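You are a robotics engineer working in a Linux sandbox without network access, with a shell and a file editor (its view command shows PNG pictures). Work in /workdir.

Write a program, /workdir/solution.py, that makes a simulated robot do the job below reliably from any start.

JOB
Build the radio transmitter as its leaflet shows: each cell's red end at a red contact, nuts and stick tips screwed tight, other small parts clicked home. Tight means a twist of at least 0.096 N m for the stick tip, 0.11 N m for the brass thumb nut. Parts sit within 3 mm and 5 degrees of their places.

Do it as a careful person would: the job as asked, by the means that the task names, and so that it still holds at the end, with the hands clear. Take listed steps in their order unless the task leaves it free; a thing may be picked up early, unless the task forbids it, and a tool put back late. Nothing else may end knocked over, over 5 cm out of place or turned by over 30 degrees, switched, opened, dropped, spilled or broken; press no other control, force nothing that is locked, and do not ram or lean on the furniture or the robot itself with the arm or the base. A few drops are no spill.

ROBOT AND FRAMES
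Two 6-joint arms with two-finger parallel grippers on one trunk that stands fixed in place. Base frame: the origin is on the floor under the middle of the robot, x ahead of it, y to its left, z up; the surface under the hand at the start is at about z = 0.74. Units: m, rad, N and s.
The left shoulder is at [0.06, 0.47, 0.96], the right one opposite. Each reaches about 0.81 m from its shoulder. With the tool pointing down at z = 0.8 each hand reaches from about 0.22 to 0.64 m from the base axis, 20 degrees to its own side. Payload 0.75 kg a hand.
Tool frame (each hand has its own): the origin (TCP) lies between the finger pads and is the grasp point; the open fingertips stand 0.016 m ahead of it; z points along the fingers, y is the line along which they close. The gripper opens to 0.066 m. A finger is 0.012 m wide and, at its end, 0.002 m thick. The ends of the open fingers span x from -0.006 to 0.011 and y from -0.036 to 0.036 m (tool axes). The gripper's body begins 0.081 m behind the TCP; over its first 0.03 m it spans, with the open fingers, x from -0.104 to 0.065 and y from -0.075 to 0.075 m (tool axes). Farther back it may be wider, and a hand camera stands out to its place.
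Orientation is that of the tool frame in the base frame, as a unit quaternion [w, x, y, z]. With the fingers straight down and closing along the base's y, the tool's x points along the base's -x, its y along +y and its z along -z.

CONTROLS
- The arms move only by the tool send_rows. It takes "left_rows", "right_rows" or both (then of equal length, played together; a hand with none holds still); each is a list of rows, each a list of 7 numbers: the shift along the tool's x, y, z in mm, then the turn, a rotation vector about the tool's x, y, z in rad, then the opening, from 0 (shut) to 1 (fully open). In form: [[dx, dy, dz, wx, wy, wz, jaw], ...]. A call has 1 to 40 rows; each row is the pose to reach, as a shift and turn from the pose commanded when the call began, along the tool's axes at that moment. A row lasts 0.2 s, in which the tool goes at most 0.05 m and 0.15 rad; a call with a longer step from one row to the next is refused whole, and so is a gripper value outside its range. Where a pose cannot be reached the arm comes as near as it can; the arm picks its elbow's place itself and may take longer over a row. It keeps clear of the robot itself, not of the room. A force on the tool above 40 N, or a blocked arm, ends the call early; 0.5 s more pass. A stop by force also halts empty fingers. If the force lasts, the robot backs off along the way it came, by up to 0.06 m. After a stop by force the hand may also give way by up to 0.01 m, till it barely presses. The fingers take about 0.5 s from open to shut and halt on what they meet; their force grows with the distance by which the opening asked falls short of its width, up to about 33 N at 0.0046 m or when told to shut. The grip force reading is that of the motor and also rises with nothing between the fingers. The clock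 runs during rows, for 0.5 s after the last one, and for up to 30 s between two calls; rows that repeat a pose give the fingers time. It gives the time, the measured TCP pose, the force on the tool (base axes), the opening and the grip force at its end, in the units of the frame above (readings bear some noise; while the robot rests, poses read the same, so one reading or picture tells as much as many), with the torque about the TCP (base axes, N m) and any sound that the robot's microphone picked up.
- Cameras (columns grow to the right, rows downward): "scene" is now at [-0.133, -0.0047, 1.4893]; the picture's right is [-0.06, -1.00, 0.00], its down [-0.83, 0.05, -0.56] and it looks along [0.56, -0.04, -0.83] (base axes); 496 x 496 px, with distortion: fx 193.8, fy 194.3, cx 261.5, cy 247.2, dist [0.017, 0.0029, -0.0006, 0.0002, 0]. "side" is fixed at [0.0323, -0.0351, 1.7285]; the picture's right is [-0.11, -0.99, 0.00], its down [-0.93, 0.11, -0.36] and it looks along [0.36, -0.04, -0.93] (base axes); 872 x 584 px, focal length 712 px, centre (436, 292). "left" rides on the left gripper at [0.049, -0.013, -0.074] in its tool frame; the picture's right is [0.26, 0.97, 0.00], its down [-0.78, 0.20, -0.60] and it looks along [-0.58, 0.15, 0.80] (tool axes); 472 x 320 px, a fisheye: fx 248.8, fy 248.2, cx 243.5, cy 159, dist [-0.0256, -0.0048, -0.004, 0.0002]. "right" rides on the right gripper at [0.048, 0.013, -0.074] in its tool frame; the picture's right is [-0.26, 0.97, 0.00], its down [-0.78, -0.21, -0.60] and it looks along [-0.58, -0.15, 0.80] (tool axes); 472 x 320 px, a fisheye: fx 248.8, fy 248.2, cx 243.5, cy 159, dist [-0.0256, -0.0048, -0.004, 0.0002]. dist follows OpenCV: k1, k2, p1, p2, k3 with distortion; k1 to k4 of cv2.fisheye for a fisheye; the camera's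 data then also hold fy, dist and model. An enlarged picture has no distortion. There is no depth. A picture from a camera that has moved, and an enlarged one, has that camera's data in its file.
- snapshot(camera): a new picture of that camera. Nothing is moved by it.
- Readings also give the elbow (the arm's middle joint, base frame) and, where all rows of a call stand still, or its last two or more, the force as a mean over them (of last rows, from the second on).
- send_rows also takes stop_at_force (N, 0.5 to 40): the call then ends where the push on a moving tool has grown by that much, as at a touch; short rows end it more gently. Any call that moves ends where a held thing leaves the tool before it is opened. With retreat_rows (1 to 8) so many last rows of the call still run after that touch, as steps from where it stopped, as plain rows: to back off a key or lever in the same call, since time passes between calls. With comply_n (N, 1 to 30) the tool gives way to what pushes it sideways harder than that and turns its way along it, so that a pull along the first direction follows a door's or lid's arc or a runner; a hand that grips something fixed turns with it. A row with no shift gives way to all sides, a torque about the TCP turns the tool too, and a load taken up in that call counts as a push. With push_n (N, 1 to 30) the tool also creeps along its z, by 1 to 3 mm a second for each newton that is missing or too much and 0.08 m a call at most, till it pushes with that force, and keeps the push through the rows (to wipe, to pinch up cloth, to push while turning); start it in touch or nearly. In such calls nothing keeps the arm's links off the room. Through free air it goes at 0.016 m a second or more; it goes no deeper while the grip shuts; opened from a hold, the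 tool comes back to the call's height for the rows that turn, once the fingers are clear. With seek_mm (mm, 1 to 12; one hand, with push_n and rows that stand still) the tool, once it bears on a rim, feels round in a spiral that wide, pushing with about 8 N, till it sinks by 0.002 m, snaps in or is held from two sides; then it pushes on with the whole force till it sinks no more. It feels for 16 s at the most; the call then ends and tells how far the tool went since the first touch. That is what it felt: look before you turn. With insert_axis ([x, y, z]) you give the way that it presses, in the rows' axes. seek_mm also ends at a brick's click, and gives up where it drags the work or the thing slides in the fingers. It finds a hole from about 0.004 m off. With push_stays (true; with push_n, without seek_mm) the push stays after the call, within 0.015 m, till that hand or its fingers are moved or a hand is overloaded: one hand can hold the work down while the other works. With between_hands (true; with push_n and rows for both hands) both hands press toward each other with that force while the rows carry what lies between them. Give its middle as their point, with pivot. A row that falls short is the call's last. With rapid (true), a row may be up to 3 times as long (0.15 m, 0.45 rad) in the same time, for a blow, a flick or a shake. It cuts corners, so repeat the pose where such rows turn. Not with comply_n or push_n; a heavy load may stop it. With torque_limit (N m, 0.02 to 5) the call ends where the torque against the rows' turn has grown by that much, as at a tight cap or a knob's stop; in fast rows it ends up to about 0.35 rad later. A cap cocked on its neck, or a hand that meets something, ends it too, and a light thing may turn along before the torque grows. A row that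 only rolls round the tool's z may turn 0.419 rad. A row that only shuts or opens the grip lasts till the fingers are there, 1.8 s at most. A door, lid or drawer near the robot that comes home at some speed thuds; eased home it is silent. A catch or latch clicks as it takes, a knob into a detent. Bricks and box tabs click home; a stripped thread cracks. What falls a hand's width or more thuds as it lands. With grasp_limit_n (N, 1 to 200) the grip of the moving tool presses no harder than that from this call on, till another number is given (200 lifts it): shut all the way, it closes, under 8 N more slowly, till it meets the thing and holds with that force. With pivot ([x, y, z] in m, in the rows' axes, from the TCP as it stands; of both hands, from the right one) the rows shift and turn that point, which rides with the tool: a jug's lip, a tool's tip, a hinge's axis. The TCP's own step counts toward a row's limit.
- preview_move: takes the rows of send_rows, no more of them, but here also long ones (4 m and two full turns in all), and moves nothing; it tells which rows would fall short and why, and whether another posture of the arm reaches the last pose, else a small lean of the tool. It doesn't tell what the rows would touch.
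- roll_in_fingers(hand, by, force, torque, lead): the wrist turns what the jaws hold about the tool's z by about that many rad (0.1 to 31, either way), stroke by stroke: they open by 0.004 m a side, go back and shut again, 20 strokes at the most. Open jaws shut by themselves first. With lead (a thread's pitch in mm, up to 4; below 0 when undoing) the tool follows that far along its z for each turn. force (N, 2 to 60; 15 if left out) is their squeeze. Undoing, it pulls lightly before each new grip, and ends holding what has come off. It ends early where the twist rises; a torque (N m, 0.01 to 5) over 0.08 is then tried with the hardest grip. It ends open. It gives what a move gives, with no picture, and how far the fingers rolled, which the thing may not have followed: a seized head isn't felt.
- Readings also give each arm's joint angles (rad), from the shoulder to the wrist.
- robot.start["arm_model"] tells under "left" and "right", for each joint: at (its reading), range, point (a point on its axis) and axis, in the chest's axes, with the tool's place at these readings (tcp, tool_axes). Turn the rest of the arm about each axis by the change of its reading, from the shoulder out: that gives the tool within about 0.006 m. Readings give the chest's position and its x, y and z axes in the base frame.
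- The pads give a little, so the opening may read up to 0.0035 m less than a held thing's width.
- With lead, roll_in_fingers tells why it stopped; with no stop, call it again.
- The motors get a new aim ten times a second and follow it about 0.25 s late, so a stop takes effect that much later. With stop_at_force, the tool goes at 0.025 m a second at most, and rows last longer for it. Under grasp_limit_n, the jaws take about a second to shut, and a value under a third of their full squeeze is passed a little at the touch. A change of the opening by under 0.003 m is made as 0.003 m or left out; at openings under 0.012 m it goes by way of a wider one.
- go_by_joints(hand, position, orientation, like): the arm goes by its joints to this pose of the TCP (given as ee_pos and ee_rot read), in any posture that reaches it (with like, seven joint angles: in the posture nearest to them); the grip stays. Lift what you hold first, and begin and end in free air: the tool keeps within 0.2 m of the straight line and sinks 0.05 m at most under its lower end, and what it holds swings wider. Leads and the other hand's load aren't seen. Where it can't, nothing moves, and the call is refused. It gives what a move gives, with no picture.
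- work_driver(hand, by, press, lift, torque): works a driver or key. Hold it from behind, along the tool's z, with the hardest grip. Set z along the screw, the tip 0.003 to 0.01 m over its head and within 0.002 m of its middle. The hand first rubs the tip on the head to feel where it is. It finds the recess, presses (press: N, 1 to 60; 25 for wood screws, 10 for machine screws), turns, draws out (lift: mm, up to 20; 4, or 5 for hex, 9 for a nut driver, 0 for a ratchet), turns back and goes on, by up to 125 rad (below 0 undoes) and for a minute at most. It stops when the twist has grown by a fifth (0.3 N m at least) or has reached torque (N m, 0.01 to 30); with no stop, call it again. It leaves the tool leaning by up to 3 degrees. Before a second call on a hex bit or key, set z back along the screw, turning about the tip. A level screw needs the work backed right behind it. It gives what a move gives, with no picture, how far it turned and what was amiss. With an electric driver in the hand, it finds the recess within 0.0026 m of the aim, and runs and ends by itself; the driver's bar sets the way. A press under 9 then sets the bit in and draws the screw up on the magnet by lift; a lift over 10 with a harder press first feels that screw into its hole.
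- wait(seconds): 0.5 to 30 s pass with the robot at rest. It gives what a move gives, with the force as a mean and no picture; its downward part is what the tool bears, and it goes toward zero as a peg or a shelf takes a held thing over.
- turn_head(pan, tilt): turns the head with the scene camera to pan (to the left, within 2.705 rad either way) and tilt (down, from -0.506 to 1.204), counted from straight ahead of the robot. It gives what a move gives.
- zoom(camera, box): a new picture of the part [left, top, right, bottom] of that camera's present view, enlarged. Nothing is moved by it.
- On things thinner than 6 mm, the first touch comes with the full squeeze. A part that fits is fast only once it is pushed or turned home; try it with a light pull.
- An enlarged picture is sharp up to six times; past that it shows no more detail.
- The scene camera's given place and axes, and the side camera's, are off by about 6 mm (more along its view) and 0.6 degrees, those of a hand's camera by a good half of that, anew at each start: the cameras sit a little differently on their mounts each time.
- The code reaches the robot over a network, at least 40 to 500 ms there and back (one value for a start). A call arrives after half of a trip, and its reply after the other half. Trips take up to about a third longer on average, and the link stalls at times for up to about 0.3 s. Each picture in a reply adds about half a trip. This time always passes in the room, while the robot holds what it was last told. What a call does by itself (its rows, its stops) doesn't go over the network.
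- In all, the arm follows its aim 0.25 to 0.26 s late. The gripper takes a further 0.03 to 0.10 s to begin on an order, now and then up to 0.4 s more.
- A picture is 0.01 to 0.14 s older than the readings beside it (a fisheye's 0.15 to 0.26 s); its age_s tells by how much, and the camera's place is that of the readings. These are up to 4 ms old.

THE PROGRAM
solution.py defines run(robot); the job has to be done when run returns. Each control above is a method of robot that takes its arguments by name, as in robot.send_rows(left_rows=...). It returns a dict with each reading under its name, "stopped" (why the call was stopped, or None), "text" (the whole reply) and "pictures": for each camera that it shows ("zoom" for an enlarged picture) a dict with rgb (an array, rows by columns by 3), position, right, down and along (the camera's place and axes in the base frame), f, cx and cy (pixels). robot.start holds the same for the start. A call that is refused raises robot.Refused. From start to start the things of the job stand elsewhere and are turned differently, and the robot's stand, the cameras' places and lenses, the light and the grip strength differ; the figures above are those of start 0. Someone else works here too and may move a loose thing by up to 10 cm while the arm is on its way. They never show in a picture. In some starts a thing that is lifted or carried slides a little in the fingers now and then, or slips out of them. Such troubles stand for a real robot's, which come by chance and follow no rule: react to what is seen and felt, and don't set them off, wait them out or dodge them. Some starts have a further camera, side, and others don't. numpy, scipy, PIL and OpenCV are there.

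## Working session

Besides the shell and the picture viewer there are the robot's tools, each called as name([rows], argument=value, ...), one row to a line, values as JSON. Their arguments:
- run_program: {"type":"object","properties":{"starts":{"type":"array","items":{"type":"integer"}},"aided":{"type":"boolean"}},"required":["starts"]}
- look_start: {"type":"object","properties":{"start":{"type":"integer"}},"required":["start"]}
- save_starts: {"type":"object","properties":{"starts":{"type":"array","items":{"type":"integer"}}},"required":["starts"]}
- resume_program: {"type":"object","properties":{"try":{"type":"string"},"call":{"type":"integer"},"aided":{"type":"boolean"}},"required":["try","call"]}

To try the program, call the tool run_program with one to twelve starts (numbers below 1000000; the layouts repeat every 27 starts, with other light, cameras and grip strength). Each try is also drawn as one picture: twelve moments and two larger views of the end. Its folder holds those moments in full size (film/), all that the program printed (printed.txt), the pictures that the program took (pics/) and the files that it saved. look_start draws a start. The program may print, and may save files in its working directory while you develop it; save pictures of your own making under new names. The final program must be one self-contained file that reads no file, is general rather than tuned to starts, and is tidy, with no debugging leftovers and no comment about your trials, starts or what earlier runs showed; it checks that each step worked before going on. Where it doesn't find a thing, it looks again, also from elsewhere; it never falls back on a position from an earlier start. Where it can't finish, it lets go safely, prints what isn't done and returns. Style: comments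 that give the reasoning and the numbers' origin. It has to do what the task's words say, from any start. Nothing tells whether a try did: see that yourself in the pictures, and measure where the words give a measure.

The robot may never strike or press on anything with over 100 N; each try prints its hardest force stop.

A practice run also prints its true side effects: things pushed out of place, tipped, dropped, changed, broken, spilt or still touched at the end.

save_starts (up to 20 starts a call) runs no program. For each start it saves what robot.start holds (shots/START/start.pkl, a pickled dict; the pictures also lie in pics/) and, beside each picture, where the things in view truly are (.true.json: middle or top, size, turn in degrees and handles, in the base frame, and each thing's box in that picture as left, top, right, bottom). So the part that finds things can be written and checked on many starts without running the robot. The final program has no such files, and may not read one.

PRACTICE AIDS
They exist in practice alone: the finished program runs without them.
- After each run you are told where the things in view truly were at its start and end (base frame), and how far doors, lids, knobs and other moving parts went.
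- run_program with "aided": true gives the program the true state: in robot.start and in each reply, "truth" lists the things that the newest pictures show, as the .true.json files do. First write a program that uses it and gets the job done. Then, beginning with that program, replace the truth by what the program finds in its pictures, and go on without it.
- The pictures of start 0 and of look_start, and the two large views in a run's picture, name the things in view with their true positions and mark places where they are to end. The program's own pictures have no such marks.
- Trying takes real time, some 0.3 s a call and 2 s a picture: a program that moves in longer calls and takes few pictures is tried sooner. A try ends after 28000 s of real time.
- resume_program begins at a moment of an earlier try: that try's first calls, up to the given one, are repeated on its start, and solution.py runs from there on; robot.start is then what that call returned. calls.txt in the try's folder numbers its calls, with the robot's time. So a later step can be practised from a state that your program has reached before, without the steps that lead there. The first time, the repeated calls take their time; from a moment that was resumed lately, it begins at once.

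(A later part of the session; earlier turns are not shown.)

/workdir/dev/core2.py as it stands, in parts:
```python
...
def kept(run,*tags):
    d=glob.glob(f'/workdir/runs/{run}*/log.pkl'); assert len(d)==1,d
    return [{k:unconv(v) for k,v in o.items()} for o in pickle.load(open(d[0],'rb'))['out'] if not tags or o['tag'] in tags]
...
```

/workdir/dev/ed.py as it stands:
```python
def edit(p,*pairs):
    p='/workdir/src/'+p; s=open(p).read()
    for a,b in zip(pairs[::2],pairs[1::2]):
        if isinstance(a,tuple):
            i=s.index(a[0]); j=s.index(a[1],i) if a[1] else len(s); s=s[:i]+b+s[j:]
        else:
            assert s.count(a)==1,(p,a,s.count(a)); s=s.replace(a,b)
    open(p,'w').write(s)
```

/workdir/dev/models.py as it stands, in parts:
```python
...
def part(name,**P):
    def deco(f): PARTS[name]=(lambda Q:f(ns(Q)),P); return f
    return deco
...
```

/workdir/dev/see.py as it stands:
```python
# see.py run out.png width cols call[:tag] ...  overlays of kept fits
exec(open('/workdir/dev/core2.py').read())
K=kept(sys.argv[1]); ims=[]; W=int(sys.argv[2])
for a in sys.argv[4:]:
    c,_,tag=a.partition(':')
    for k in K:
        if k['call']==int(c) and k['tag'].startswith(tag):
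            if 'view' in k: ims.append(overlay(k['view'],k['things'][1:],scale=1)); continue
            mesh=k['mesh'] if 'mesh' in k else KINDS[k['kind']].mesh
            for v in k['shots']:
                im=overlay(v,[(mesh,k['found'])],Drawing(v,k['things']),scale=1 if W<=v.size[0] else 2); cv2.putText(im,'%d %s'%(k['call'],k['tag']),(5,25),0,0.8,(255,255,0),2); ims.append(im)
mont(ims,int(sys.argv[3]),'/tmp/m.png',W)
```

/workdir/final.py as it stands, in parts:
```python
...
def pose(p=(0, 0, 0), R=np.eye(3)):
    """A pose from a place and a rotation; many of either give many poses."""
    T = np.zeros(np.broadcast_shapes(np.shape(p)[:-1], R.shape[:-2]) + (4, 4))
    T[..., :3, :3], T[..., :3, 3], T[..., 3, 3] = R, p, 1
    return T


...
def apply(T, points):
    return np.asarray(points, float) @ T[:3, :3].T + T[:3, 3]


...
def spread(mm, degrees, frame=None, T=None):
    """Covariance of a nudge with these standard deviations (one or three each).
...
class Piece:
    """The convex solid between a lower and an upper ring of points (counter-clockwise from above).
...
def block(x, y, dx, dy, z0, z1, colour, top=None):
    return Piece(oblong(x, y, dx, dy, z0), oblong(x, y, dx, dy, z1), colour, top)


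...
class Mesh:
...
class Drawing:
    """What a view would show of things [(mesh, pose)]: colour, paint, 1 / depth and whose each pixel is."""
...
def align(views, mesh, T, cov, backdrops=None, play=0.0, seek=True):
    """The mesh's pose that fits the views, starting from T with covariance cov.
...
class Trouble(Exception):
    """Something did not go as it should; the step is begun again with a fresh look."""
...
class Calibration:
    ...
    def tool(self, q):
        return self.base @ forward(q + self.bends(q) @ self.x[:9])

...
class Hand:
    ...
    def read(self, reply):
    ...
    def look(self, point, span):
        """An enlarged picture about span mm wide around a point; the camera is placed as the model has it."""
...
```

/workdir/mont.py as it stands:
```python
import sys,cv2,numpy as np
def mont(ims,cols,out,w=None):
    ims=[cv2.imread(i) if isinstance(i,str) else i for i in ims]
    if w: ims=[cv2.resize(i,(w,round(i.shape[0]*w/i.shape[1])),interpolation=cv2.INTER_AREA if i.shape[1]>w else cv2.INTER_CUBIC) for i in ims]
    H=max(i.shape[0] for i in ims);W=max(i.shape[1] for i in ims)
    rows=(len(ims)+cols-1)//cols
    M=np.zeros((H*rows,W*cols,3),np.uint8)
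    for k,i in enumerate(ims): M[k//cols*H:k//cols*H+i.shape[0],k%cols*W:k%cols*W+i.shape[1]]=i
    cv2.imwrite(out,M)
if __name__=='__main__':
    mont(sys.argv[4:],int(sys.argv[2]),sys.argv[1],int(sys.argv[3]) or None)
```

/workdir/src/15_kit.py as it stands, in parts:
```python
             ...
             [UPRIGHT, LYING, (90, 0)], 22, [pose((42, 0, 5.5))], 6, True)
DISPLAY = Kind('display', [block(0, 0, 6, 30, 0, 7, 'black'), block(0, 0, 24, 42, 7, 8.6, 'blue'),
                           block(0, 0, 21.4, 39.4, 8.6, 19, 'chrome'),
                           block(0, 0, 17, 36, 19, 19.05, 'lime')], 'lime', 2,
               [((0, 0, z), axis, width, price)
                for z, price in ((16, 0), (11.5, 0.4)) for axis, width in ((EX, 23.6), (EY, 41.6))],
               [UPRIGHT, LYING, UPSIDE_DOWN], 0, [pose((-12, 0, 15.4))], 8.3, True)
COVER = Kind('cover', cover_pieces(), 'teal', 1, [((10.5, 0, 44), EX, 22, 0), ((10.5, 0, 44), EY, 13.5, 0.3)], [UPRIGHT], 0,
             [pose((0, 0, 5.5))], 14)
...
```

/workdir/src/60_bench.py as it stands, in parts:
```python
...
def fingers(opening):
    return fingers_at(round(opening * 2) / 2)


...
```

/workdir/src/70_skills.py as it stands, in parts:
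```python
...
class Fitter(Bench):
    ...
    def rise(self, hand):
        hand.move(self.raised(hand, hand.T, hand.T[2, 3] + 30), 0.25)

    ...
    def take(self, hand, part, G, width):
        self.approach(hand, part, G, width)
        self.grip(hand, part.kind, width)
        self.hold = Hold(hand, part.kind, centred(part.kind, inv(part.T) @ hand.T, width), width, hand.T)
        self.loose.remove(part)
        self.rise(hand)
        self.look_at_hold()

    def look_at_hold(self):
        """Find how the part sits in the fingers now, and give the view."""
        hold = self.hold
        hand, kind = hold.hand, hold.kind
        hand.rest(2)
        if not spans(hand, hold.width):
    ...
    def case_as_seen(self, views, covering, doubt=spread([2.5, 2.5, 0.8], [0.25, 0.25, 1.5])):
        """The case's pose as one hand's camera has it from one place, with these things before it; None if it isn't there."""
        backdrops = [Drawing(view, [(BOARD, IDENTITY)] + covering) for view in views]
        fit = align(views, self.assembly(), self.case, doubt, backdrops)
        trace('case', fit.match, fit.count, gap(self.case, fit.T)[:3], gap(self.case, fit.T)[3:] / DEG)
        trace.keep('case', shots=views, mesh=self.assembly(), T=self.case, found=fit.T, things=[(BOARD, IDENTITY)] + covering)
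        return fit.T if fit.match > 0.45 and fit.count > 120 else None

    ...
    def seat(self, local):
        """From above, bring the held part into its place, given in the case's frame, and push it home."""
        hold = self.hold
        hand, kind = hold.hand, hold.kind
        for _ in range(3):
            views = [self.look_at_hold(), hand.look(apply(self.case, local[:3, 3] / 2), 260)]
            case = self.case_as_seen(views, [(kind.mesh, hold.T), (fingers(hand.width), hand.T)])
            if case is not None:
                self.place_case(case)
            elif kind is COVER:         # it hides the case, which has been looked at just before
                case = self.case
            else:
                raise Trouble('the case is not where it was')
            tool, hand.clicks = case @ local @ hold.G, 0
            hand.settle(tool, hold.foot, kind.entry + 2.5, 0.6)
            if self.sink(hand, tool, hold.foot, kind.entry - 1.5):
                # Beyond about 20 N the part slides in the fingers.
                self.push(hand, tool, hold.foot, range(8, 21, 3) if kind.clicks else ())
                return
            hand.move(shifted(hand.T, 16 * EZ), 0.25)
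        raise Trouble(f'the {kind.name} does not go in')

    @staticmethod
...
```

View /tmp/m.png

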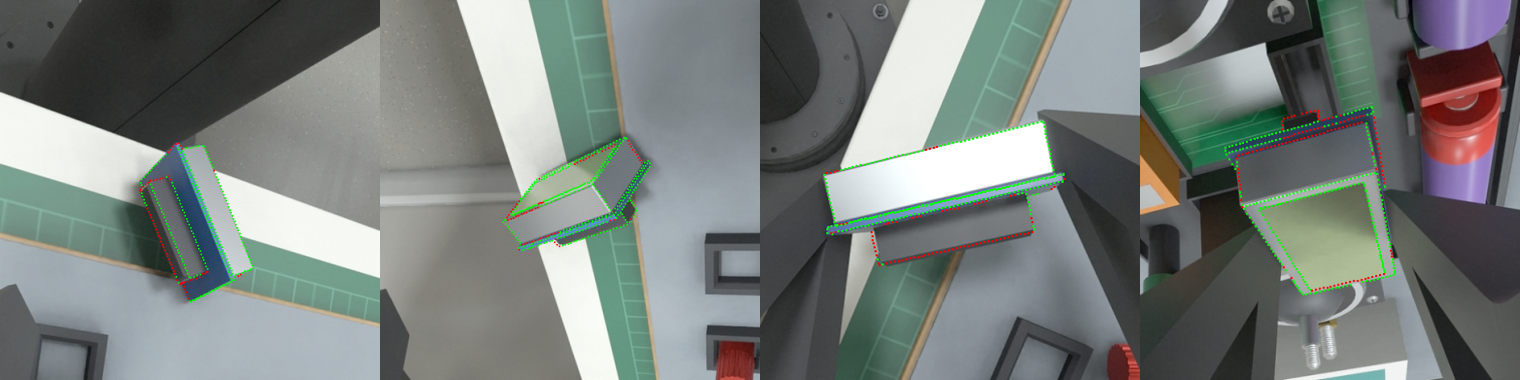

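```bash
cd /workdir && cat > /tmp/i8.py <<'E'
import glob,re,numpy as np
from collections import defaultdict
R=defaultdict(list); Z=defaultdict(list); C=defaultdict(list)
for f in sorted(glob.glob('runs/0[345]*_start*/trace.txt')):
    kind=None; last=None; snap=False; first=None; pend=None
    for l in open(f):
        w=l.replace('[',' ').replace(']',' ').split()
        if 'in hand' in l: kind=w[3]; last=None; snap=False; first=None
        if w[1:2]==['push']:
            if float(w[-1])>1: last=float(w[5]); first=first if first is not None else last
        if 'snap' in l:
            snap=True
            if pend is not None: pend[-1]='ok'; pend=None
        if 'examined' in l:
            k=w[2]; v=[float(a) for a in w[-6:]]
            if last is not None and not snap:
                pend=[f.split('start')[1][:3],round(first,1),round(last,1),round(v[2],1),round(np.hypot(v[3],v[4])),'BAD']; R[kind].append(pend); last=None
            elif snap: Z[k].append(v[2]); C[k].append(first if first is not None else 0)
        if '== state' in l or 'gripped' in l: pend=None
for k,v in R.items(): print(k,len(v),'of',len(Z[k]),' '.join('%s:%s>%s,%s/%s%s'%(*a[:5],'' if a[5]=='ok' else '!') for a in v[-22:]))
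for k,v in Z.items(): print(k,'z %.2f +- %.2f'%(np.median(v),np.std(v)),'first push height',np.percentile(C[k],[10,50,90,100]).round(1))
E
python3 /tmp/i8.py
```

```text
cell 1 of 113 175:7.7>0.1,2.5/8!
display 2 of 48 219:6.5>4.0,3.9/8! 219:6.6>4.3,2.7/3!
cell z 0.20 +- 0.59 first push height [3.7 4.6 6.1 7.1]
radio z 0.34 +- 0.15 first push height [0.8 1.1 1.8 4.5]
display z -0.00 +- 0.39 first push height [4.4 5.4 5.8 6.1]
trim z 0.21 +- 0.18 first push height [0.5 1.  1.5 7.3]
aerial z 0.04 +- 0.18 first push height [0.  1.6 2.2 4.7]
```

```bash
cd /workdir && python3 - <<'E'
exec(open('dev/ed.py').read())
edit('15_kit.py','''[block(0, 0, 6, 30, 0, 7, 'black'), block(0, 0, 24, 42, 7, 8.6, 'blue'),
                           block(0, 0, 21.4, 39.4, 8.6, 19, 'chrome'),
                           block(0, 0, 17, 36, 19, 19.05, 'lime')], 'lime', 2,''','''[block(0, 0, 6, 30.3, 0, 7.9, 'black'), block(0, 0, 24, 42, 7.9, 9.2, 'blue'),
                           block(0, 0, 21.5, 39.4, 9.2, 18.7, 'chrome'),
                           block(0, 0, 17, 36, 18.7, 18.75, 'lime')], 'lime', 2,''',
'((16, 0), (11.5, 0.4))','((15.7, 0), (11.5, 0.4))','[pose((-12, 0, 15.4))], 8.3, True','[pose((-12, 0, 15.7))], 8, True')
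edit('70_skills.py','''        for _ in range(3):
            views = [self.look_at_hold(),''','''        for tries in (1, 2, 3):
            views = [self.look_at_hold(),''','''if kind.clicks else ())
                return
''','''if kind.clicks else ())
                # With no click it has most likely caught on the rim, and would topple if it were let go.
                if hand.clicks > 0 or not kind.clicks or tries > 1:
                    return
''','''        self.rise(hand)
        self.look_at_hold()
''','''        self.rise(hand)
        self.look_at_hold()
        # A part that is jammed in the case lifts it, and is then put back.
        if part.kind is not COVER and (np.abs(apply(inv(self.case), part.middle)[:2]) < (66, 95)).all():
            covering = [(part.kind.mesh, self.hold.T), (fingers(hand.width), hand.T)]
            if self.case_as_seen([hand.look((part.middle + self.case[:3, 3]) / 2, 260)], covering) is None:
                raise Trouble(f'the case has come along with the {part.kind.name}')
''')
E
cat > /tmp/i9.py <<'E'
exec(open('/workdir/dev/core2.py').read())
for r in ('050_start219','050_start240','050_start259','045_start165'):
  G=None; out=[]
  for k in [k for k in kept(r,'in hand') if k['kind']=='display']:
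    v=k['shots'][0]; back=Drawing(v,k['things']); tool=k['things'][-1][1]; pads=pose(apply(tool,PAD),tool[:3,:3])
    if G is None or k['call']-c>12: G=inv(k['T'])@tool
    c=k['call']; T=tool@inv(G)
    still, slid = (align([v], DISPLAY.mesh, T, spread([mm, 0.4, mm], [0.8, degrees, 0.8], pads, T),[back]) for mm, degrees in ((0.8, 2), (3.5, 9)))
    f=slid if slid.match>still.match+.08 else still; G=inv(f.T)@tool
    out.append('%d %.2f/%.2f y%.1f z%.1f %.0f°'%(c,still.match,slid.match,*apply(G,PAD)[1:],np.degrees(np.arcsin(G[1,2]))))
  print(r,' | '.join(out))
E
python3 /tmp/i9.py
```

```text
050_start219 624 0.94/0.94 y0.9 z16.5 1° | 628 0.89/0.88 y0.9 z16.4 1° | 658 0.73/0.77 y-1.0 z18.4 39° | 663 0.69/0.70 y-0.4 z18.1 39° | 669 0.73/0.75 y-0.2 z18.1 39° | 702 0.79/0.79 y-3.0 z20.1 35° | 708 0.73/0.71 y-2.9 z20.2 35° | 714 0.78/0.78 y-2.8 z20.3 35° | 720 0.78/0.77 y-2.8 z20.4 35° | 722 0.81/0.79 y-2.8 z20.4 35° | 821 0.50/0.64 y-4.0 z14.5 41° | 826 0.71/0.71 y-4.1 z14.4 42° | 857 0.74/0.76 y-0.5 z18.4 37° | 863 0.75/0.74 y-0.3 z18.4 37° | 865 0.74/0.75 y-0.2 z18.1 37° | 910 0.77/0.77 y-2.2 z19.8 35° | 916 0.76/0.76 y-2.1 z19.9 35° | 921 0.71/0.70 y-2.1 z19.9 35° | 923 0.69/0.68 y-2.1 z19.9 35° | 1415 0.67/0.70 y-4.6 z9.7 51° | 1421 0.28/0.32 y-4.5 z11.5 49°
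050_start240 640 0.84/0.84 y-0.2 z18.3 27° | 645 0.83/0.82 y-0.1 z18.3 27° | 647 0.83/0.73 y-0.1 z18.3 27°
050_start259 632 0.71/0.71 y0.1 z20.1 0° | 637 0.73/0.73 y0.1 z20.6 -0° | 640 0.70/0.71 y0.0 z20.0 -0° | 670 0.91/0.92 y-0.3 z18.4 22° | 675 0.90/0.87 y-0.3 z18.0 21° | 677 0.85/0.88 y-0.3 z18.0 22°
045_start165 745 0.77/0.78 y-2.5 z18.2 35° | 750 0.72/0.73 y-1.3 z17.8 36° | 752 0.74/0.74 y-1.0 z17.6 36°
```

```bash
cd /workdir && cat > /tmp/j1.py <<'E'
exec(open('/workdir/dev/core2.py').read())
kinds=[k for k in LEAFLET if k.name.split()[-1] in sys.argv[1:] or k.name.split()[0] in sys.argv[1:] and k is not TIP]
D={k:[] for k in kinds}
for d in sorted(glob.glob('runs/047_start*')+glob.glob('runs/050_start*')):
    K=kept(d.split('/')[1],'in hand','measure')
    for kind in kinds:
        for tag,some in (('in hand',slice(0,6,3)),('measure',slice(0,1))):
            for k in [k for k in K if k['kind']==kind.name and k['tag']==tag][some]:
                v=k['shots'][0]; D[kind].append([v,k['found'],Drawing(v,k['things'])])
for kind,data in D.items():
    P=kind.pieces
    zs=sorted({round(float(r[0,2])*2)/2 for p in P for r in (p.low,p.high)})
    names=['z%g'%z for z in zs]+['r%d%s'%(i,a) for i,p in enumerate(P) for a in ('' if p.is_round else 'x','y')[:2-p.is_round]]
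    def mesh(d):
        d=dict(zip(names,d)); out=[]
        for i,p in enumerate(P):
            g=np.array([d['r%d'%i]]*2 if p.is_round else [d['r%dx'%i],d['r%dy'%i]]); rs=[]
            for r in (p.low,p.high):
                r=r.copy(); c=r[:,:2].mean(0); h=np.abs(r[:,:2]-c).max(0); r[:,:2]=c+(r[:,:2]-c)*(h+g)/h; r[:,2]+=d['z%g'%(round(float(r[0,2])*2)/2)]; rs.append(r)
            out.append(Piece(*rs,*p.colours,p.is_round))
        return Mesh(out)
    def score(d,update=False):
        m=mesh(d); out=[]
        for e in data:
            f=align([e[0]],m,e[1],spread(1,1.5),[e[2]],seek=False); out.append(f.match)
            if update: e[1]=f.T
        return np.mean(out)
    d=np.zeros(len(names)); score(d,True); first=best=score(d)
    for step in (0.6,0.3,0.3):
        for i in range(1,len(d)):
            for s in (1,-1):
                e=d.copy(); e[i]+=s*step; sc=score(e)
                if sc>best+0.002: d,best=e,sc; break
        score(d,True); best=score(d)
    print(kind.name,len(data),'%.3f -> %.3f'%(first,best),{n:round(float(x),1) for n,x in zip(names,d) if abs(x)>.01},flush=True)
E
(OMP_NUM_THREADS=1 python3 /tmp/j1.py cell unit module aerial > /tmp/j1a.txt 2>&1 &) ; OMP_NUM_THREADS=1 timeout 560 python3 /tmp/j1.py nut knob tip; sleep 5; cat /tmp/j1a.txt
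```

```text
thumb nut 36 0.797 -> 0.790 {'r0': 0.3}
trim knob 36 0.780 -> 0.798 {'z14.5': 0.3}
stick tip 36 0.741 -> 0.763 {'z20': 0.3, 'r0': 0.3, 'r2': 0.6}
cell 42 0.789 -> 0.792 {}
```

```bash
sleep 200; cat /tmp/j1a.txt; pgrep -f j1.py
```

```text
cell 42 0.789 -> 0.792 {}
stick unit 41 0.699 -> 0.759 {'z29.5': 0.3, 'z34.5': 0.3, 'z49.5': 0.6, 'z57': -0.9, 'r0x': -0.3, 'r1': -0.6, 'r4': -0.3}
radio module 38 0.750 -> 0.762 {'z16': 0.3, 'z35': 0.3, 'z43': -0.6}
aerial 24 0.724 -> 0.753 {'z34': 0.3, 'r0': -0.3, 'r1': 0.6}
```

run_program(starts=[246,273,237,244,247,249,250,252])

```text
start 246: the program ran to its end; ended at 5091 s after 2907 calls; force stops 0; side effects: none; picture: runs/051_start246/film.png
truly, at the start (base frame, m): stick unit middle [0.68, -0.185, 0.776], turned -85.0 degrees; stick unit middle [0.68, -0.267, 0.776], turned -94.0 degrees; transmitter cover middle [0.61, 0.185, 0.773], turned 0.0 degrees; lithium cell middle [0.412, 0.129, 0.757], turned 81.0 degrees; stick tip middle [0.398, -0.124, 0.755], turned -110.0 degrees; trim knob middle [0.399, -0.174, 0.756], turned -180.0 degrees; brass thumb nut middle [0.433, -0.293, 0.754], turned -91.0 degrees; lithium cell middle [0.428, 0.254, 0.757], turned 124.0 degrees; stick tip middle [0.452, -0.195, 0.755], turned 155.0 degrees; trim knob middle [0.631, -0.247, 0.756], turned -15.0 degrees; brass thumb nut middle [0.48, -0.304, 0.754], turned 93.0 degrees; display module middle [0.463, 0.124, 0.757], turned -112.0 degrees; radio module middle [0.543, -0.342, 0.761], turned 175.0 degrees; transmitter aerial middle [0.535, -0.275, 0.794], turned -90.0 degrees; folded club t-shirt middle [0.53, -0.468, 0.771], turned -89.0 degrees; folded club t-shirt middle [0.538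, -0.463, 0.75], turned -91.0 degrees
truly, at the end (base frame, m): stick unit middle [0.531, -0.091, 0.782], turned -9.0 degrees; stick unit middle [0.546, 0.012, 0.782], turned 172.0 degrees; transmitter cover middle [0.533, -0.038, 0.779], turned -98.0 degrees; lithium cell middle [0.483, -0.073, 0.767], turned -98.0 degrees; stick tip middle [0.546, 0.012, 0.814], turned 115.0 degrees; trim knob middle [0.59, 0.002, 0.797], turned -115.0 degrees; brass thumb nut middle [0.551, 0.044, 0.794], turned -27.0 degrees; lithium cell middle [0.495, 0.008, 0.766], turned -98.0 degrees; stick tip middle [0.531, -0.091, 0.814], turned -176.0 degrees; trim knob middle [0.576, -0.093, 0.797], turned -32.0 degrees; brass thumb nut middle [0.527, -0.123, 0.794], turned 175.0 degrees; display module middle [0.521, -0.037, 0.773], turned -99.0 degrees; radio module middle [0.574, -0.045, 0.776], turned -98.0 degrees; transmitter aerial middle [0.574, -0.045, 0.835], turned 25.0 degrees; dusting brush middle [0.44, 0.465, 0.783], turned -90.0 degrees; flux jar middle [0.445, 0.365, 0.765], turned -90.0 degrees
built None
calls 2907 real 3038 s

start 273: the program ran to its end; ended at 5667 s after 3562 calls; force stops 0; side effects: none; picture: runs/051_start273/film.png
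truly, at the start (base frame, m): stick unit middle [0.68, -0.185, 0.776], turned -85.0 degrees; stick unit middle [0.68, -0.267, 0.776], turned -94.0 degrees; transmitter cover middle [0.61, 0.185, 0.773], turned 0.0 degrees; lithium cell middle [0.412, 0.129, 0.757], turned 81.0 degrees; stick tip middle [0.398, -0.124, 0.755], turned -110.0 degrees; trim knob middle [0.399, -0.174, 0.756], turned -180.0 degrees; brass thumb nut middle [0.433, -0.293, 0.754], turned -91.0 degrees; lithium cell middle [0.428, 0.254, 0.757], turned 124.0 degrees; stick tip middle [0.452, -0.195, 0.755], turned 155.0 degrees; trim knob middle [0.631, -0.247, 0.756], turned -15.0 degrees; brass thumb nut middle [0.48, -0.304, 0.754], turned 93.0 degrees; display module middle [0.463, 0.124, 0.757], turned -112.0 degrees; radio module middle [0.543, -0.342, 0.761], turned 175.0 degrees; transmitter aerial middle [0.535, -0.275, 0.794], turned -90.0 degrees; grey project board middle [0.555, -0.02, 0.75], turned -90.0 degrees; transmitter case middle [0.585, -0.02, 0.773], turned -90.0 degrees
truly, at the end (base frame, m): stick unit middle [0.526, -0.1, 0.782], turned -22.0 degrees; stick unit middle [0.563, -0.004, 0.782], turned 158.0 degrees; transmitter cover middle [0.539, -0.05, 0.779], turned -111.0 degrees; lithium cell middle [0.512, 0.004, 0.766], turned -111.0 degrees; stick tip middle [0.563, -0.004, 0.814], turned -137.0 degrees; trim knob middle [0.604, -0.023, 0.797], turned -124.0 degrees; brass thumb nut middle [0.575, 0.026, 0.794], turned -103.0 degrees; lithium cell middle [0.483, -0.072, 0.766], turned -110.0 degrees; stick tip middle [0.526, -0.1, 0.814], turned 149.0 degrees; trim knob middle [0.569, -0.113, 0.797], turned -27.0 degrees; brass thumb nut middle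 [0.514, -0.13, 0.794], turned 137.0 degrees; display module middle [0.528, -0.045, 0.773], turned -111.0 degrees; radio module middle [0.578, -0.065, 0.776], turned -111.0 degrees; transmitter aerial middle [0.578, -0.065, 0.835], turned -21.0 degrees; dusting brush middle [0.44, 0.465, 0.783], turned -90.0 degrees; flux jar middle [0.445, 0.365, 0.765], turned -90.0 degrees
built None
calls 3562 real 3563 s

start 237: the program ran to its end; ended at 3853 s after 2496 calls; force stops 0; side effects: none; picture: runs/051_start237/film.png
truly, at the start (base frame, m): stick unit middle [0.568, -0.271, 0.776], turned 117.0 degrees; stick unit middle [0.671, -0.328, 0.776], turned -69.0 degrees; transmitter cover middle [0.56, 0.135, 0.773], turned 0.0 degrees; lithium cell middle [0.331, 0.1, 0.756], turned -179.0 degrees; stick tip middle [0.348, -0.159, 0.755], turned -64.0 degrees; trim knob middle [0.521, -0.347, 0.756], turned -43.0 degrees; brass thumb nut middle [0.308, -0.299, 0.746], turned -134.0 degrees; lithium cell middle [0.392, 0.062, 0.757], turned 178.0 degrees; stick tip middle [0.37, -0.265, 0.758], turned -90.0 degrees; trim knob middle [0.325, -0.212, 0.748], turned 41.0 degrees; brass thumb nut middle [0.453, -0.287, 0.754], turned 47.0 degrees; display module middle [0.363, -0.099, 0.757], turned 75.0 degrees; radio module middle [0.632, -0.098, 0.76], turned 85.0 degrees; transmitter aerial middle [0.485, -0.325, 0.794], turned -90.0 degrees; grey project board middle [0.505, -0.07, 0.75], turned -90.0 degrees; transmitter case middle [0.535, -0.07, 0.773], turned -90.0 degrees
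truly, at the end (base frame, m): stick unit middle [0.489, -0.004, 0.782], turned 94.0 degrees; stick unit middle [0.498, -0.108, 0.782], turned 4.0 degrees; transmitter cover middle [0.487, -0.057, 0.779], turned -85.0 degrees; lithium cell middle [0.44, -0.019, 0.766], turned -86.0 degrees; stick tip middle [0.489, -0.004, 0.814], turned 171.0 degrees; trim knob middle [0.534, -0.004, 0.797], turned -109.0 degrees; brass thumb nut middle [0.486, 0.028, 0.794], turned 10.0 degrees; lithium cell middle [0.447, -0.101, 0.766], turned -85.0 degrees; stick tip middle [0.498, -0.108, 0.814], turned 157.0 degrees; trim knob middle [0.542, -0.1, 0.797], turned -90.0 degrees; brass thumb nut middle [0.5, -0.14, 0.794], turned 74.0 degrees; display module middle [0.475, -0.058, 0.773], turned -85.0 degrees; radio module middle [0.529, -0.053, 0.776], turned 95.0 degrees; transmitter aerial middle [0.529, -0.053, 0.835], turned -19.0 degrees; dusting brush middle [0.39, 0.415, 0.783], turned -90.0 degrees; flux jar middle [0.395, 0.315, 0.765], turned -90.0 degrees
built the right arm was stopped: stopped in row 4 (right hand): the held thing left the tool; the commanded pose is now the measured one
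calls 2496 real 2542 s

start 244: the program ran to its end; ended at 4351 s after 2379 calls; force stops 0; side effects: none; picture: runs/051_start244/film.png
truly, at the start (base frame, m): stick unit middle [0.595, -0.07, 0.776], turned -98.0 degrees; stick unit middle [0.592, -0.288, 0.776], turned -64.0 degrees; transmitter cover middle [0.51, 0.185, 0.773], turned 0.0 degrees; lithium cell middle [0.286, 0.205, 0.757], turned 4.0 degrees; stick tip middle [0.32, -0.17, 0.758], turned -90.0 degrees; trim knob middle [0.594, -0.137, 0.756], turned -74.0 degrees; brass thumb nut middle [0.34, -0.299, 0.754], turned -76.0 degrees; lithium cell middle [0.331, 0.087, 0.757], turned -3.0 degrees; stick tip middle [0.431, -0.189, 0.755], turned 29.0 degrees; trim knob middle [0.571, -0.22, 0.756], turned -157.0 degrees; brass thumb nut middle [0.475, -0.287, 0.754], turned -162.0 degrees; display module middle [0.357, -0.219, 0.757], turned 34.0 degrees; radio module middle [0.513, -0.146, 0.76], turned 124.0 degrees; transmitter aerial middle [0.435, -0.275, 0.794], turned -90.0 degrees; grey project board middle [0.455, -0.02, 0.75], turned -90.0 degrees; transmitter case middle [0.485, -0.02, 0.773], turned -90.0 degrees
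truly, at the end (base frame, m): stick unit middle [0.469, 0.031, 0.782], turned 94.0 degrees; stick unit middle [0.477, -0.072, 0.782], turned 94.0 degrees; transmitter cover middle [0.467, -0.021, 0.779], turned -85.0 degrees; lithium cell middle [0.427, -0.066, 0.766], turned -85.0 degrees; stick tip middle [0.477, -0.072, 0.814], turned 42.0 degrees; trim knob middle [0.514, 0.031, 0.797], turned -95.0 degrees; brass thumb nut middle [0.466, 0.063, 0.794], turned -95.0 degrees; lithium cell middle [0.42, 0.016, 0.766], turned -85.0 degrees; stick tip middle [0.469, 0.031, 0.814], turned 108.0 degrees; trim knob middle [0.522, -0.065, 0.797], turned 120.0 degrees; brass thumb nut middle [0.48, -0.104, 0.794], turned -91.0 degrees; display module middle [0.455, -0.022, 0.774], turned -86.0 degrees; radio module middle [0.509, -0.018, 0.776], turned 95.0 degrees; transmitter aerial middle [0.509, -0.018, 0.835], turned -3.0 degrees; dusting brush middle [0.34, 0.465, 0.783], turned -90.0 degrees; alcohol bottle middle [0.445, 0.47, 0.788], turned -90.0 degrees
built the right arm was stopped: out of reach
calls 2379 real 2660 s

start 247: the program ran to its end; ended at 4317 s after 2540 calls; force stops 0; side effects: none; picture: runs/051_start247/film.png
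truly, at the start (base frame, m): stick unit middle [0.592, -0.149, 0.776], turned 18.0 degrees; stick unit middle [0.58, -0.267, 0.776], turned -94.0 degrees; transmitter cover middle [0.479, 0.205, 0.773], turned 1.0 degrees; lithium cell middle [0.34, 0.097, 0.757], turned -36.0 degrees; stick tip middle [0.294, -0.181, 0.755], turned 35.0 degrees; trim knob middle [0.425, -0.143, 0.756], turned 23.0 degrees; brass thumb nut middle [0.311, -0.288, 0.754], turned -160.0 degrees; lithium cell middle [0.36, 0.195, 0.757], turned 90.0 degrees; stick tip middle [0.362, -0.247, 0.755], turned 149.0 degrees; trim knob middle [0.263, -0.14, 0.749], turned -90.0 degrees; brass thumb nut middle [0.481, -0.286, 0.754], turned -169.0 degrees; display module middle [0.516, -0.227, 0.757], turned 53.0 degrees; radio module middle [0.587, 0.026, 0.76], turned -72.0 degrees; transmitter aerial middle [0.435, -0.275, 0.794], turned -90.0 degrees; folded club t-shirt middle [0.43, -0.468, 0.771], turned -89.0 degrees; folded club t-shirt middle [0.438, -0.463, 0.75], turned -91.0 degrees
truly, at the end (base frame, m): stick unit middle [0.48, 0.034, 0.782], turned -90.0 degrees; stick unit middle [0.482, -0.07, 0.782], turned -90.0 degrees; transmitter cover middle [0.475, -0.017, 0.779], turned -89.0 degrees; lithium cell middle [0.43, 0.022, 0.766], turned -89.0 degrees; stick tip middle [0.48, 0.034, 0.814], turned 108.0 degrees; trim knob middle [0.527, -0.065, 0.797], turned -53.0 degrees; brass thumb nut middle [0.483, -0.102, 0.794], turned -72.0 degrees; lithium cell middle [0.432, -0.06, 0.766], turned -89.0 degrees; stick tip middle [0.482, -0.07, 0.814], turned 127.0 degrees; trim knob middle [0.525, 0.031, 0.797], turned 54.0 degrees; brass thumb nut middle [0.48, 0.066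, 0.794], turned -116.0 degrees; display module middle [0.463, -0.018, 0.774], turned -89.0 degrees; radio module middle [0.517, -0.017, 0.776], turned -89.0 degrees; transmitter aerial middle [0.517, -0.017, 0.835], turned -19.0 degrees; dusting brush middle [0.34, 0.465, 0.783], turned -90.0 degrees; alcohol bottle middle [0.445, 0.47, 0.788], turned -90.0 degrees
built the radio module has moved
calls 2540 real 2770 s

start 249: the program ran to its end; ended at 4401 s after 2823 calls; force stops 0; side effects: none; picture: runs/051_start249/film.png
truly, at the start (base frame, m): stick unit middle [0.595, -0.107, 0.776], turned 72.0 degrees; stick unit middle [0.593, -0.184, 0.776], turned -71.0 degrees; transmitter cover middle [0.523, 0.187, 0.773], turned 173.0 degrees; lithium cell middle [0.286, 0.154, 0.757], turned -22.0 degrees; stick tip middle [0.368, -0.131, 0.755], turned -32.0 degrees; trim knob middle [0.288, 0.04, 0.756], turned 56.0 degrees; brass thumb nut middle [0.391, -0.305, 0.754], turned -30.0 degrees; lithium cell middle [0.336, 0.045, 0.757], turned 73.0 degrees; stick tip middle [0.384, -0.185, 0.755], turned 100.0 degrees; trim knob middle [0.595, -0.272, 0.756], turned -178.0 degrees; brass thumb nut middle [0.481, -0.241, 0.754], turned -108.0 degrees; display module middle [0.54, -0.306, 0.757], turned -151.0 degrees; radio module middle [0.277, -0.108, 0.758], turned 2.0 degrees; transmitter aerial middle [0.435, -0.275, 0.794], turned -90.0 degrees; folded club t-shirt middle [0.43, -0.468, 0.771], turned -89.0 degrees; folded club t-shirt middle [0.438, -0.463, 0.75], turned -91.0 degrees
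truly, at the end (base frame, m): stick unit middle [0.465, -0.101, 0.782], turned 74.0 degrees; stick unit middle [0.491, -0.001, 0.782], turned 164.0 degrees; transmitter cover middle [0.472, -0.049, 0.779], turned -105.0 degrees; lithium cell middle [0.419, -0.078, 0.766], turned -104.0 degrees; stick tip middle [0.491, -0.001, 0.814], turned -146.0 degrees; trim knob middle [0.534, -0.016, 0.797], turned 106.0 degrees; brass thumb nut middle [0.456, -0.132, 0.794], turned -120.0 degrees; lithium cell middle [0.44, 0.002, 0.766], turned -105.0 degrees; stick tip middle [0.465, -0.101, 0.814], turned -88.0 degrees; trim knob middle [0.509, -0.109, 0.797], turned 177.0 degrees; brass thumb nut middle [0.499, 0.031, 0.794], turned -45.0 degrees; display module middle [0.46, -0.046, 0.774], turned 75.0 degrees; radio module middle [0.513, -0.06, 0.776], turned 75.0 degrees; transmitter aerial middle [0.513, -0.06, 0.835], turned -26.0 degrees; dusting brush middle [0.34, 0.465, 0.783], turned -90.0 degrees; alcohol bottle middle [0.445, 0.47, 0.788], turned -90.0 degrees
built None
calls 2823 real 2930 s

start 250: the program ran to its end; ended at 3808 s after 2398 calls; force stops 0; side effects: none; picture: runs/051_start250/film.png
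truly, at the start (base frame, m): stick unit middle [0.446, -0.166, 0.776], turned -11.0 degrees; stick unit middle [0.588, -0.276, 0.776], turned -91.0 degrees; transmitter cover middle [0.51, 0.185, 0.773], turned 0.0 degrees; lithium cell middle [0.306, 0.119, 0.757], turned -107.0 degrees; stick tip middle [0.295, -0.156, 0.755], turned 62.0 degrees; trim knob middle [0.265, -0.071, 0.748], turned -90.0 degrees; brass thumb nut middle [0.3, -0.287, 0.754], turned 56.0 degrees; lithium cell middle [0.337, 0.204, 0.757], turned -1.0 degrees; stick tip middle [0.3, -0.232, 0.755], turned 126.0 degrees; trim knob middle [0.51, -0.234, 0.756], turned 22.0 degrees; brass thumb nut middle [0.442, -0.311, 0.754], turned 112.0 degrees; display module middle [0.582, -0.009, 0.757], turned 91.0 degrees; radio module middle [0.437, -0.234, 0.76], turned 35.0 degrees; transmitter aerial middle [0.435, -0.275, 0.794], turned -90.0 degrees; grey project board middle [0.455, -0.02, 0.75], turned -90.0 degrees; transmitter case middle [0.485, -0.02, 0.773], turned -90.0 degrees
truly, at the end (base frame, m): stick unit middle [0.462, -0.068, 0.782], turned 93.0 degrees; stick unit middle [0.455, 0.036, 0.782], turned 93.0 degrees; transmitter cover middle [0.452, -0.017, 0.779], turned -86.0 degrees; lithium cell middle [0.406, 0.021, 0.766], turned -86.0 degrees; stick tip middle [0.455, 0.036, 0.814], turned 104.0 degrees; trim knob middle [0.5, 0.035, 0.797], turned -22.0 degrees; brass thumb nut middle [0.453, 0.068, 0.794], turned 83.0 degrees; lithium cell middle [0.412, -0.061, 0.767], turned -86.0 degrees; stick tip middle [0.462, -0.068, 0.814], turned 176.0 degrees; trim knob middle [0.507, -0.061, 0.797], turned -21.0 degrees; brass thumb nut middle [0.465, -0.1, 0.794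], turned 44.0 degrees; display module middle [0.441, -0.017, 0.773], turned 94.0 degrees; radio module middle [0.495, -0.014, 0.776], turned 95.0 degrees; transmitter aerial middle [0.495, -0.014, 0.835], turned -8.0 degrees; dusting brush middle [0.34, 0.465, 0.783], turned -90.0 degrees; flux jar middle [0.345, 0.365, 0.765], turned -90.0 degrees
built the left arm was stopped: stopped in row 4 (left hand): the held thing left the tool; the commanded pose is now the measured one
calls 2398 real 2512 s

start 252: the program ran to its end; ended at 4685 s after 2259 calls; force stops 0; side effects: none; picture: runs/051_start252/film.png
truly, at the start (base frame, m): stick unit middle [0.496, -0.277, 0.776], turned -132.0 degrees; stick unit middle [0.617, -0.283, 0.776], turned -28.0 degrees; transmitter cover middle [0.51, 0.185, 0.773], turned 0.0 degrees; lithium cell middle [0.291, 0.205, 0.757], turned -16.0 degrees; stick tip middle [0.318, -0.148, 0.755], turned -81.0 degrees; trim knob middle [0.312, 0.025, 0.756], turned -9.0 degrees; brass thumb nut middle [0.292, -0.258, 0.754], turned -46.0 degrees; lithium cell middle [0.381, 0.138, 0.757], turned 88.0 degrees; stick tip middle [0.32, -0.215, 0.758], turned -90.0 degrees; trim knob middle [0.603, -0.17, 0.756], turned 102.0 degrees; brass thumb nut middle [0.358, -0.298, 0.754], turned 0.0 degrees; display module middle [0.378, -0.213, 0.757], turned 85.0 degrees; radio module middle [0.476, -0.158, 0.76], turned 90.0 degrees; transmitter aerial middle [0.435, -0.275, 0.794], turned -90.0 degrees; grey project board middle [0.455, -0.02, 0.75], turned -90.0 degrees; transmitter case middle [0.485, -0.02, 0.773], turned -90.0 degrees
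truly, at the end (base frame, m): stick unit middle [0.469, -0.087, 0.782], turned 176.0 degrees; stick unit middle [0.474, 0.017, 0.782], turned 176.0 degrees; transmitter cover middle [0.466, -0.034, 0.779], turned -93.0 degrees; lithium cell middle [0.42, -0.074, 0.767], turned -92.0 degrees; stick tip middle [0.474, 0.017, 0.814], turned 126.0 degrees; trim knob middle [0.519, 0.011, 0.797], turned -76.0 degrees; brass thumb nut middle [0.476, 0.049, 0.794], turned 45.0 degrees; lithium cell middle [0.424, 0.008, 0.766], turned -92.0 degrees; stick tip middle [0.469, -0.087, 0.814], turned -10.0 degrees; trim knob middle [0.514, -0.085, 0.797], turned 67.0 degrees; brass thumb nut middle [0.468, -0.119, 0.794], turned 96.0 degrees; display module middle [0.454, -0.034, 0.773], turned 88.0 degrees; radio module middle [0.508, -0.037, 0.776], turned 87.0 degrees; transmitter aerial middle [0.508, -0.037, 0.835], turned -156.0 degrees; dusting brush middle [0.34, 0.465, 0.783], turned -90.0 degrees; alcohol bottle middle [0.445, 0.47, 0.788], turned -90.0 degrees
built None
calls 2259 real 2737 s
```

```bash
cd /workdir && for r in runs/051_start* runs/050_start2{33,59,42}; do echo "## $r"; grep -E "!!" $r/trace.txt | sed 's/TROUBLE Trouble//; s/; the commanded pose is now the measured one//; s/ < attempt.*//' | cut -c1-150; done; grep -E "overview case|state|stroke" runs/051_start273/trace.txt | sed -n '1,200p' | grep -E "state|stroke" | awk '{printf "%s ", $0; if (NR%3==0) print ""}' | sed 's/== state//g; s/  */ /g' | cut -c1-220; python3 -c "
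import cv2
im=cv2.imread('/workdir/runs/051_start273/film.png'); cv2.imwrite('/tmp/m.png',cv2.resize(im[700:860,200:440],None,fx=3,fy=3,interpolation=cv2.INTER_CUBIC))"
```

```text
## runs/051_start237
 718 !!  the right arm was stopped: stopped in row 4 (right hand): the held thing left the tool @ play:186 < follow:207 < move:211 < travel:79
## runs/051_start244
1942 !!  the right arm was stopped: out of reach @ play:186 < inch:232 < settle:246 < put:138
1992 !!  the right arm was stopped: out of reach @ play:186 < inch:232 < settle:246 < put:138
## runs/051_start246
## runs/051_start247
 486 !!  the fingers are held up above the radio module @ approach:81 < take:93 < carry:138 < fit_one:210
 512 !!  the fingers are held up above the radio module @ approach:81 < take:93 < carry:138 < fit_one:210
 573 !!  the radio module has moved @ approach:78 < take:93 < carry:138 < fit_one:210
## runs/051_start249
## runs/051_start250
 222 !!  the left arm was stopped: stopped in row 1 (left hand): the held thing left the tool @ play:186 < rest:290 < look_at_hold:109 < take:98
 459 !!  the left arm was stopped: stopped in row 4 (left hand): the held thing left the tool @ play:186 < follow:207 < travel:82 < carry:146
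## runs/051_start252
## runs/051_start273
## runs/050_start233
 482 !!  the right arm was stopped: out of reach @ play:186 < follow:207 < travel:82 < approach:69
## runs/050_start259
## runs/050_start242
 389 !!  the case is not where it was @ seat:226 < carry:152 < fit_one:210
 439 !!  the case is not where it was @ seat:226 < carry:152 < fit_one:210
 487 !!  the case is not where it was @ seat:226 < carry:152 < fit_one:210
 538 !!  the case is not where it was @ seat:226 < carry:152 < fit_one:210
 587 !!  the case is not where it was @ seat:226 < carry:152 < fit_one:210
 951 !!  the left arm was stopped: stopped in row 5 (left hand): the held thing left the tool @ play:186 < follow:207 < move:211 < travel:79
 143 cell 320s 208 cell 389s 310 stick unit 475s 
 374 stick unit 544s 484 radio module 640s 600 display 765s 
 671 cover 845s 752 thumb nut 934s 808 stroke [(np.float64(1.2751438374286164), 'right', array([-0.5 , 0. , -0.87]), 15)] 
1287 thumb nut 1545s 1347 stroke [(np.float64(2.3295881314706035), 'left', array([-0.61, 0. , -0.79]), 9)] 2308 stroke [(np.float64(2.5498919525944963), 'left', array([-0.61, 0. , -0.79]), 11)] 
2485 trim knob 2588s 2562 trim knob 2649s 2631 stick tip 2714s 
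2719 stroke [(np.float64(0.9480093762147025), 'right', array([-0.5 , 0. , -0.87]), 20)] 3012 stick tip 3114s 3099 stroke [(np.float64(2.3535819414254817), 'left', array([-0.61, 0. , -0.79]), 9)] 
3489 aerial 3501s 
```

View /tmp/m.png

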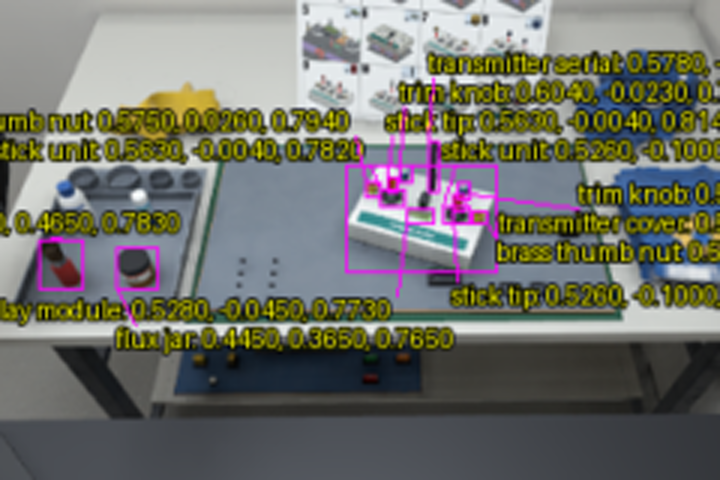

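```bash
cd /workdir && awk '$1>=325 && $1<=640' runs/050_start242/trace.txt | grep -E " case |release" | cut -c1-110 | head -22; echo; awk '$1>=470 && $1<=490' runs/051_start247/trace.txt | cut -c1-130; awk '$1>=1900 && $1<=1950' runs/051_start244/trace.txt | cut -c1-130 | grep -v "in hand"; awk '$1>=1340 && $1<=2490' runs/051_start273/trace.txt | grep -E "height|examined" | awk 'NR%6==1 || /examined/' | cut -c1-100; python3 dev/see.py 050_start242 330 4 389:case 487:case
```

```text
 325 overview case 0.78 [ 0.37 -0.13  0.02 -0.   -0.    0.  ]
 344 release 3.18 False [-150.  110.    0.] [0. 0. 1.] [ 0.42  0.   -0.91]
 381 release 0.82 True [-12.81  59.95   5.5 ] [0. 0. 1.] [-0.   -0.55 -0.83]
 389 case 0.42 1400 [-0.38 -1.45 -0.17] [-0.02 -0.04 -0.12]
 389 !! TROUBLE Trouble the case is not where it was @ seat:226 < carry:152 < fit_one:210 < attempt:16
 407 overview case 0.79 [ 0.38  0.02  0.01 -0.    0.    0.  ]
 431 release 0.84 True [-12.81  59.95   5.5 ] [0. 0. 1.] [-0.01 -0.55 -0.84]
 439 case 0.43 1400 [-0.27 -1.34 -0.29] [0.02 0.01 0.13]
 439 !! TROUBLE Trouble the case is not where it was @ seat:226 < carry:152 < fit_one:210 < attempt:16
 459 overview case 0.80 [ 0.33  0.26  0.   -0.    0.    0.  ]
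 479 release 0.81 True [-12.81  59.95   5.5 ] [0. 0. 1.] [-0.   -0.55 -0.84]
 487 case 0.41 1400 [-0.31 -1.21 -0.3 ] [-0.03 -0.23  0.25]
 487 !! TROUBLE Trouble the case is not where it was @ seat:226 < carry:152 < fit_one:210 < attempt:16
 506 overview case 0.78 [ 0.21  0.75  0.01 -0.    0.    0.01]
 530 release 0.82 True [-12.81  59.95   5.5 ] [0. 0. 1.] [-0.01 -0.55 -0.83]
 538 case 0.41 1400 [-1.02 -0.62 -0.2 ] [-0.04 -0.08 -0.16]
 538 !! TROUBLE Trouble the case is not where it was @ seat:226 < carry:152 < fit_one:210 < attempt:16
 557 overview case 0.79 [ 0.22  0.76  0.01 -0.    0.    0.01]
 579 release 0.87 True [-12.81  59.95   5.5 ] [0. 0. 1.] [-0.01 -0.55 -0.84]
 587 case 0.45 1400 [-0.21  0.94  0.11] [-0.2   0.15  0.4 ]
 587 !! TROUBLE Trouble the case is not where it was @ seat:226 < carry:152 < fit_one:210 < attempt:16
 607 overview case 0.78 [ 0.16  1.01  0.01 -0.    0.    0.01]

 471 overview case 0.78 [ 0.15  0.22  0.03  0.   -0.   -0.  ]
 471 == state radio module 562s
 471 options [(6.4, [102, 46, 12], 0, 0)]
 480 measure radio module 2 1.40 1.40 [101.35  45.86  11.64] [-0.95 -0.31 -0.01]
 480 grip 6.10 left [89.65 46.04 19.33] [ 0.5  -0.11 -0.86] 7.60
 485 last look radio module 0.92 320 0.62 [ 0.33 -0.02 -0.14] [-0.29 -0.65 -0.13]
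 486 settled 0 [ 1.78 -2.01 16.25] 10.40
 486 !! TROUBLE Trouble the fingers are held up above the radio module @ approach:81 < take:93 < carry:138 < fit_one:210
1902 overview case 0.90 [-0.01 -0.03  0.05 -0.   -0.    0.  ]
1902 == state stick tip 2229s
1902 options [(4.6, [-55, -169, 7], 52, 0)]
1911 measure stick tip 2 1.94 0.63 [ -54.47 -167.49    6.72] [ 0.87  0.48 -0.02]
1911 grip 3.25 right [ -44.4  -161.91   17.47] [-0.35 -0.19 -0.92] 13.20
1916 last look stick tip 0.78 99 0.85 [-0.03  0.56  0.12] [ 0.26 -0.39  0.17]
1922 settled 5 [-0.32  0.22 -0.78] 1.10
1923 gripped 11.80 13.20
1926 release 2.34 False [-152.59   20.      1.63] [0.26 0.   0.97] [ 0.8   0.   -0.59]
1942 !! TROUBLE Trouble the right arm was stopped: out of reach @ play:186 < inch:232 < settle:246 < put:138
1347 examined thumb nut 0.83 309 [ 0.25 -0.46  4.72 -0.23  0.18 -0.  ]
1460 height [ 6.07 83.27 43.46] 3.92 0.00
1564 height [ 6.07 83.27 42.66] 3.12 0.00
1680 height [ 6.07 83.27 41.86] 2.32 0.00
1779 height [ 6.07 83.27 41.06] 1.52 0.00
1884 height [ 6.07 83.27 40.26] 0.72 0.03
2002 height [ 6.07 83.27 39.46] -0.08 0.06
2154 height [ 6.07 83.27 39.4 ] -0.88 0.16
2308 examined thumb nut 0.69 314 [-0.05 -0.32  0.12  0.35  0.16 -0.  ]
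2478 examined thumb nut 0.74 313 [ 0.   -0.27 -0.01  0.18  0.47 -0.  ]
```

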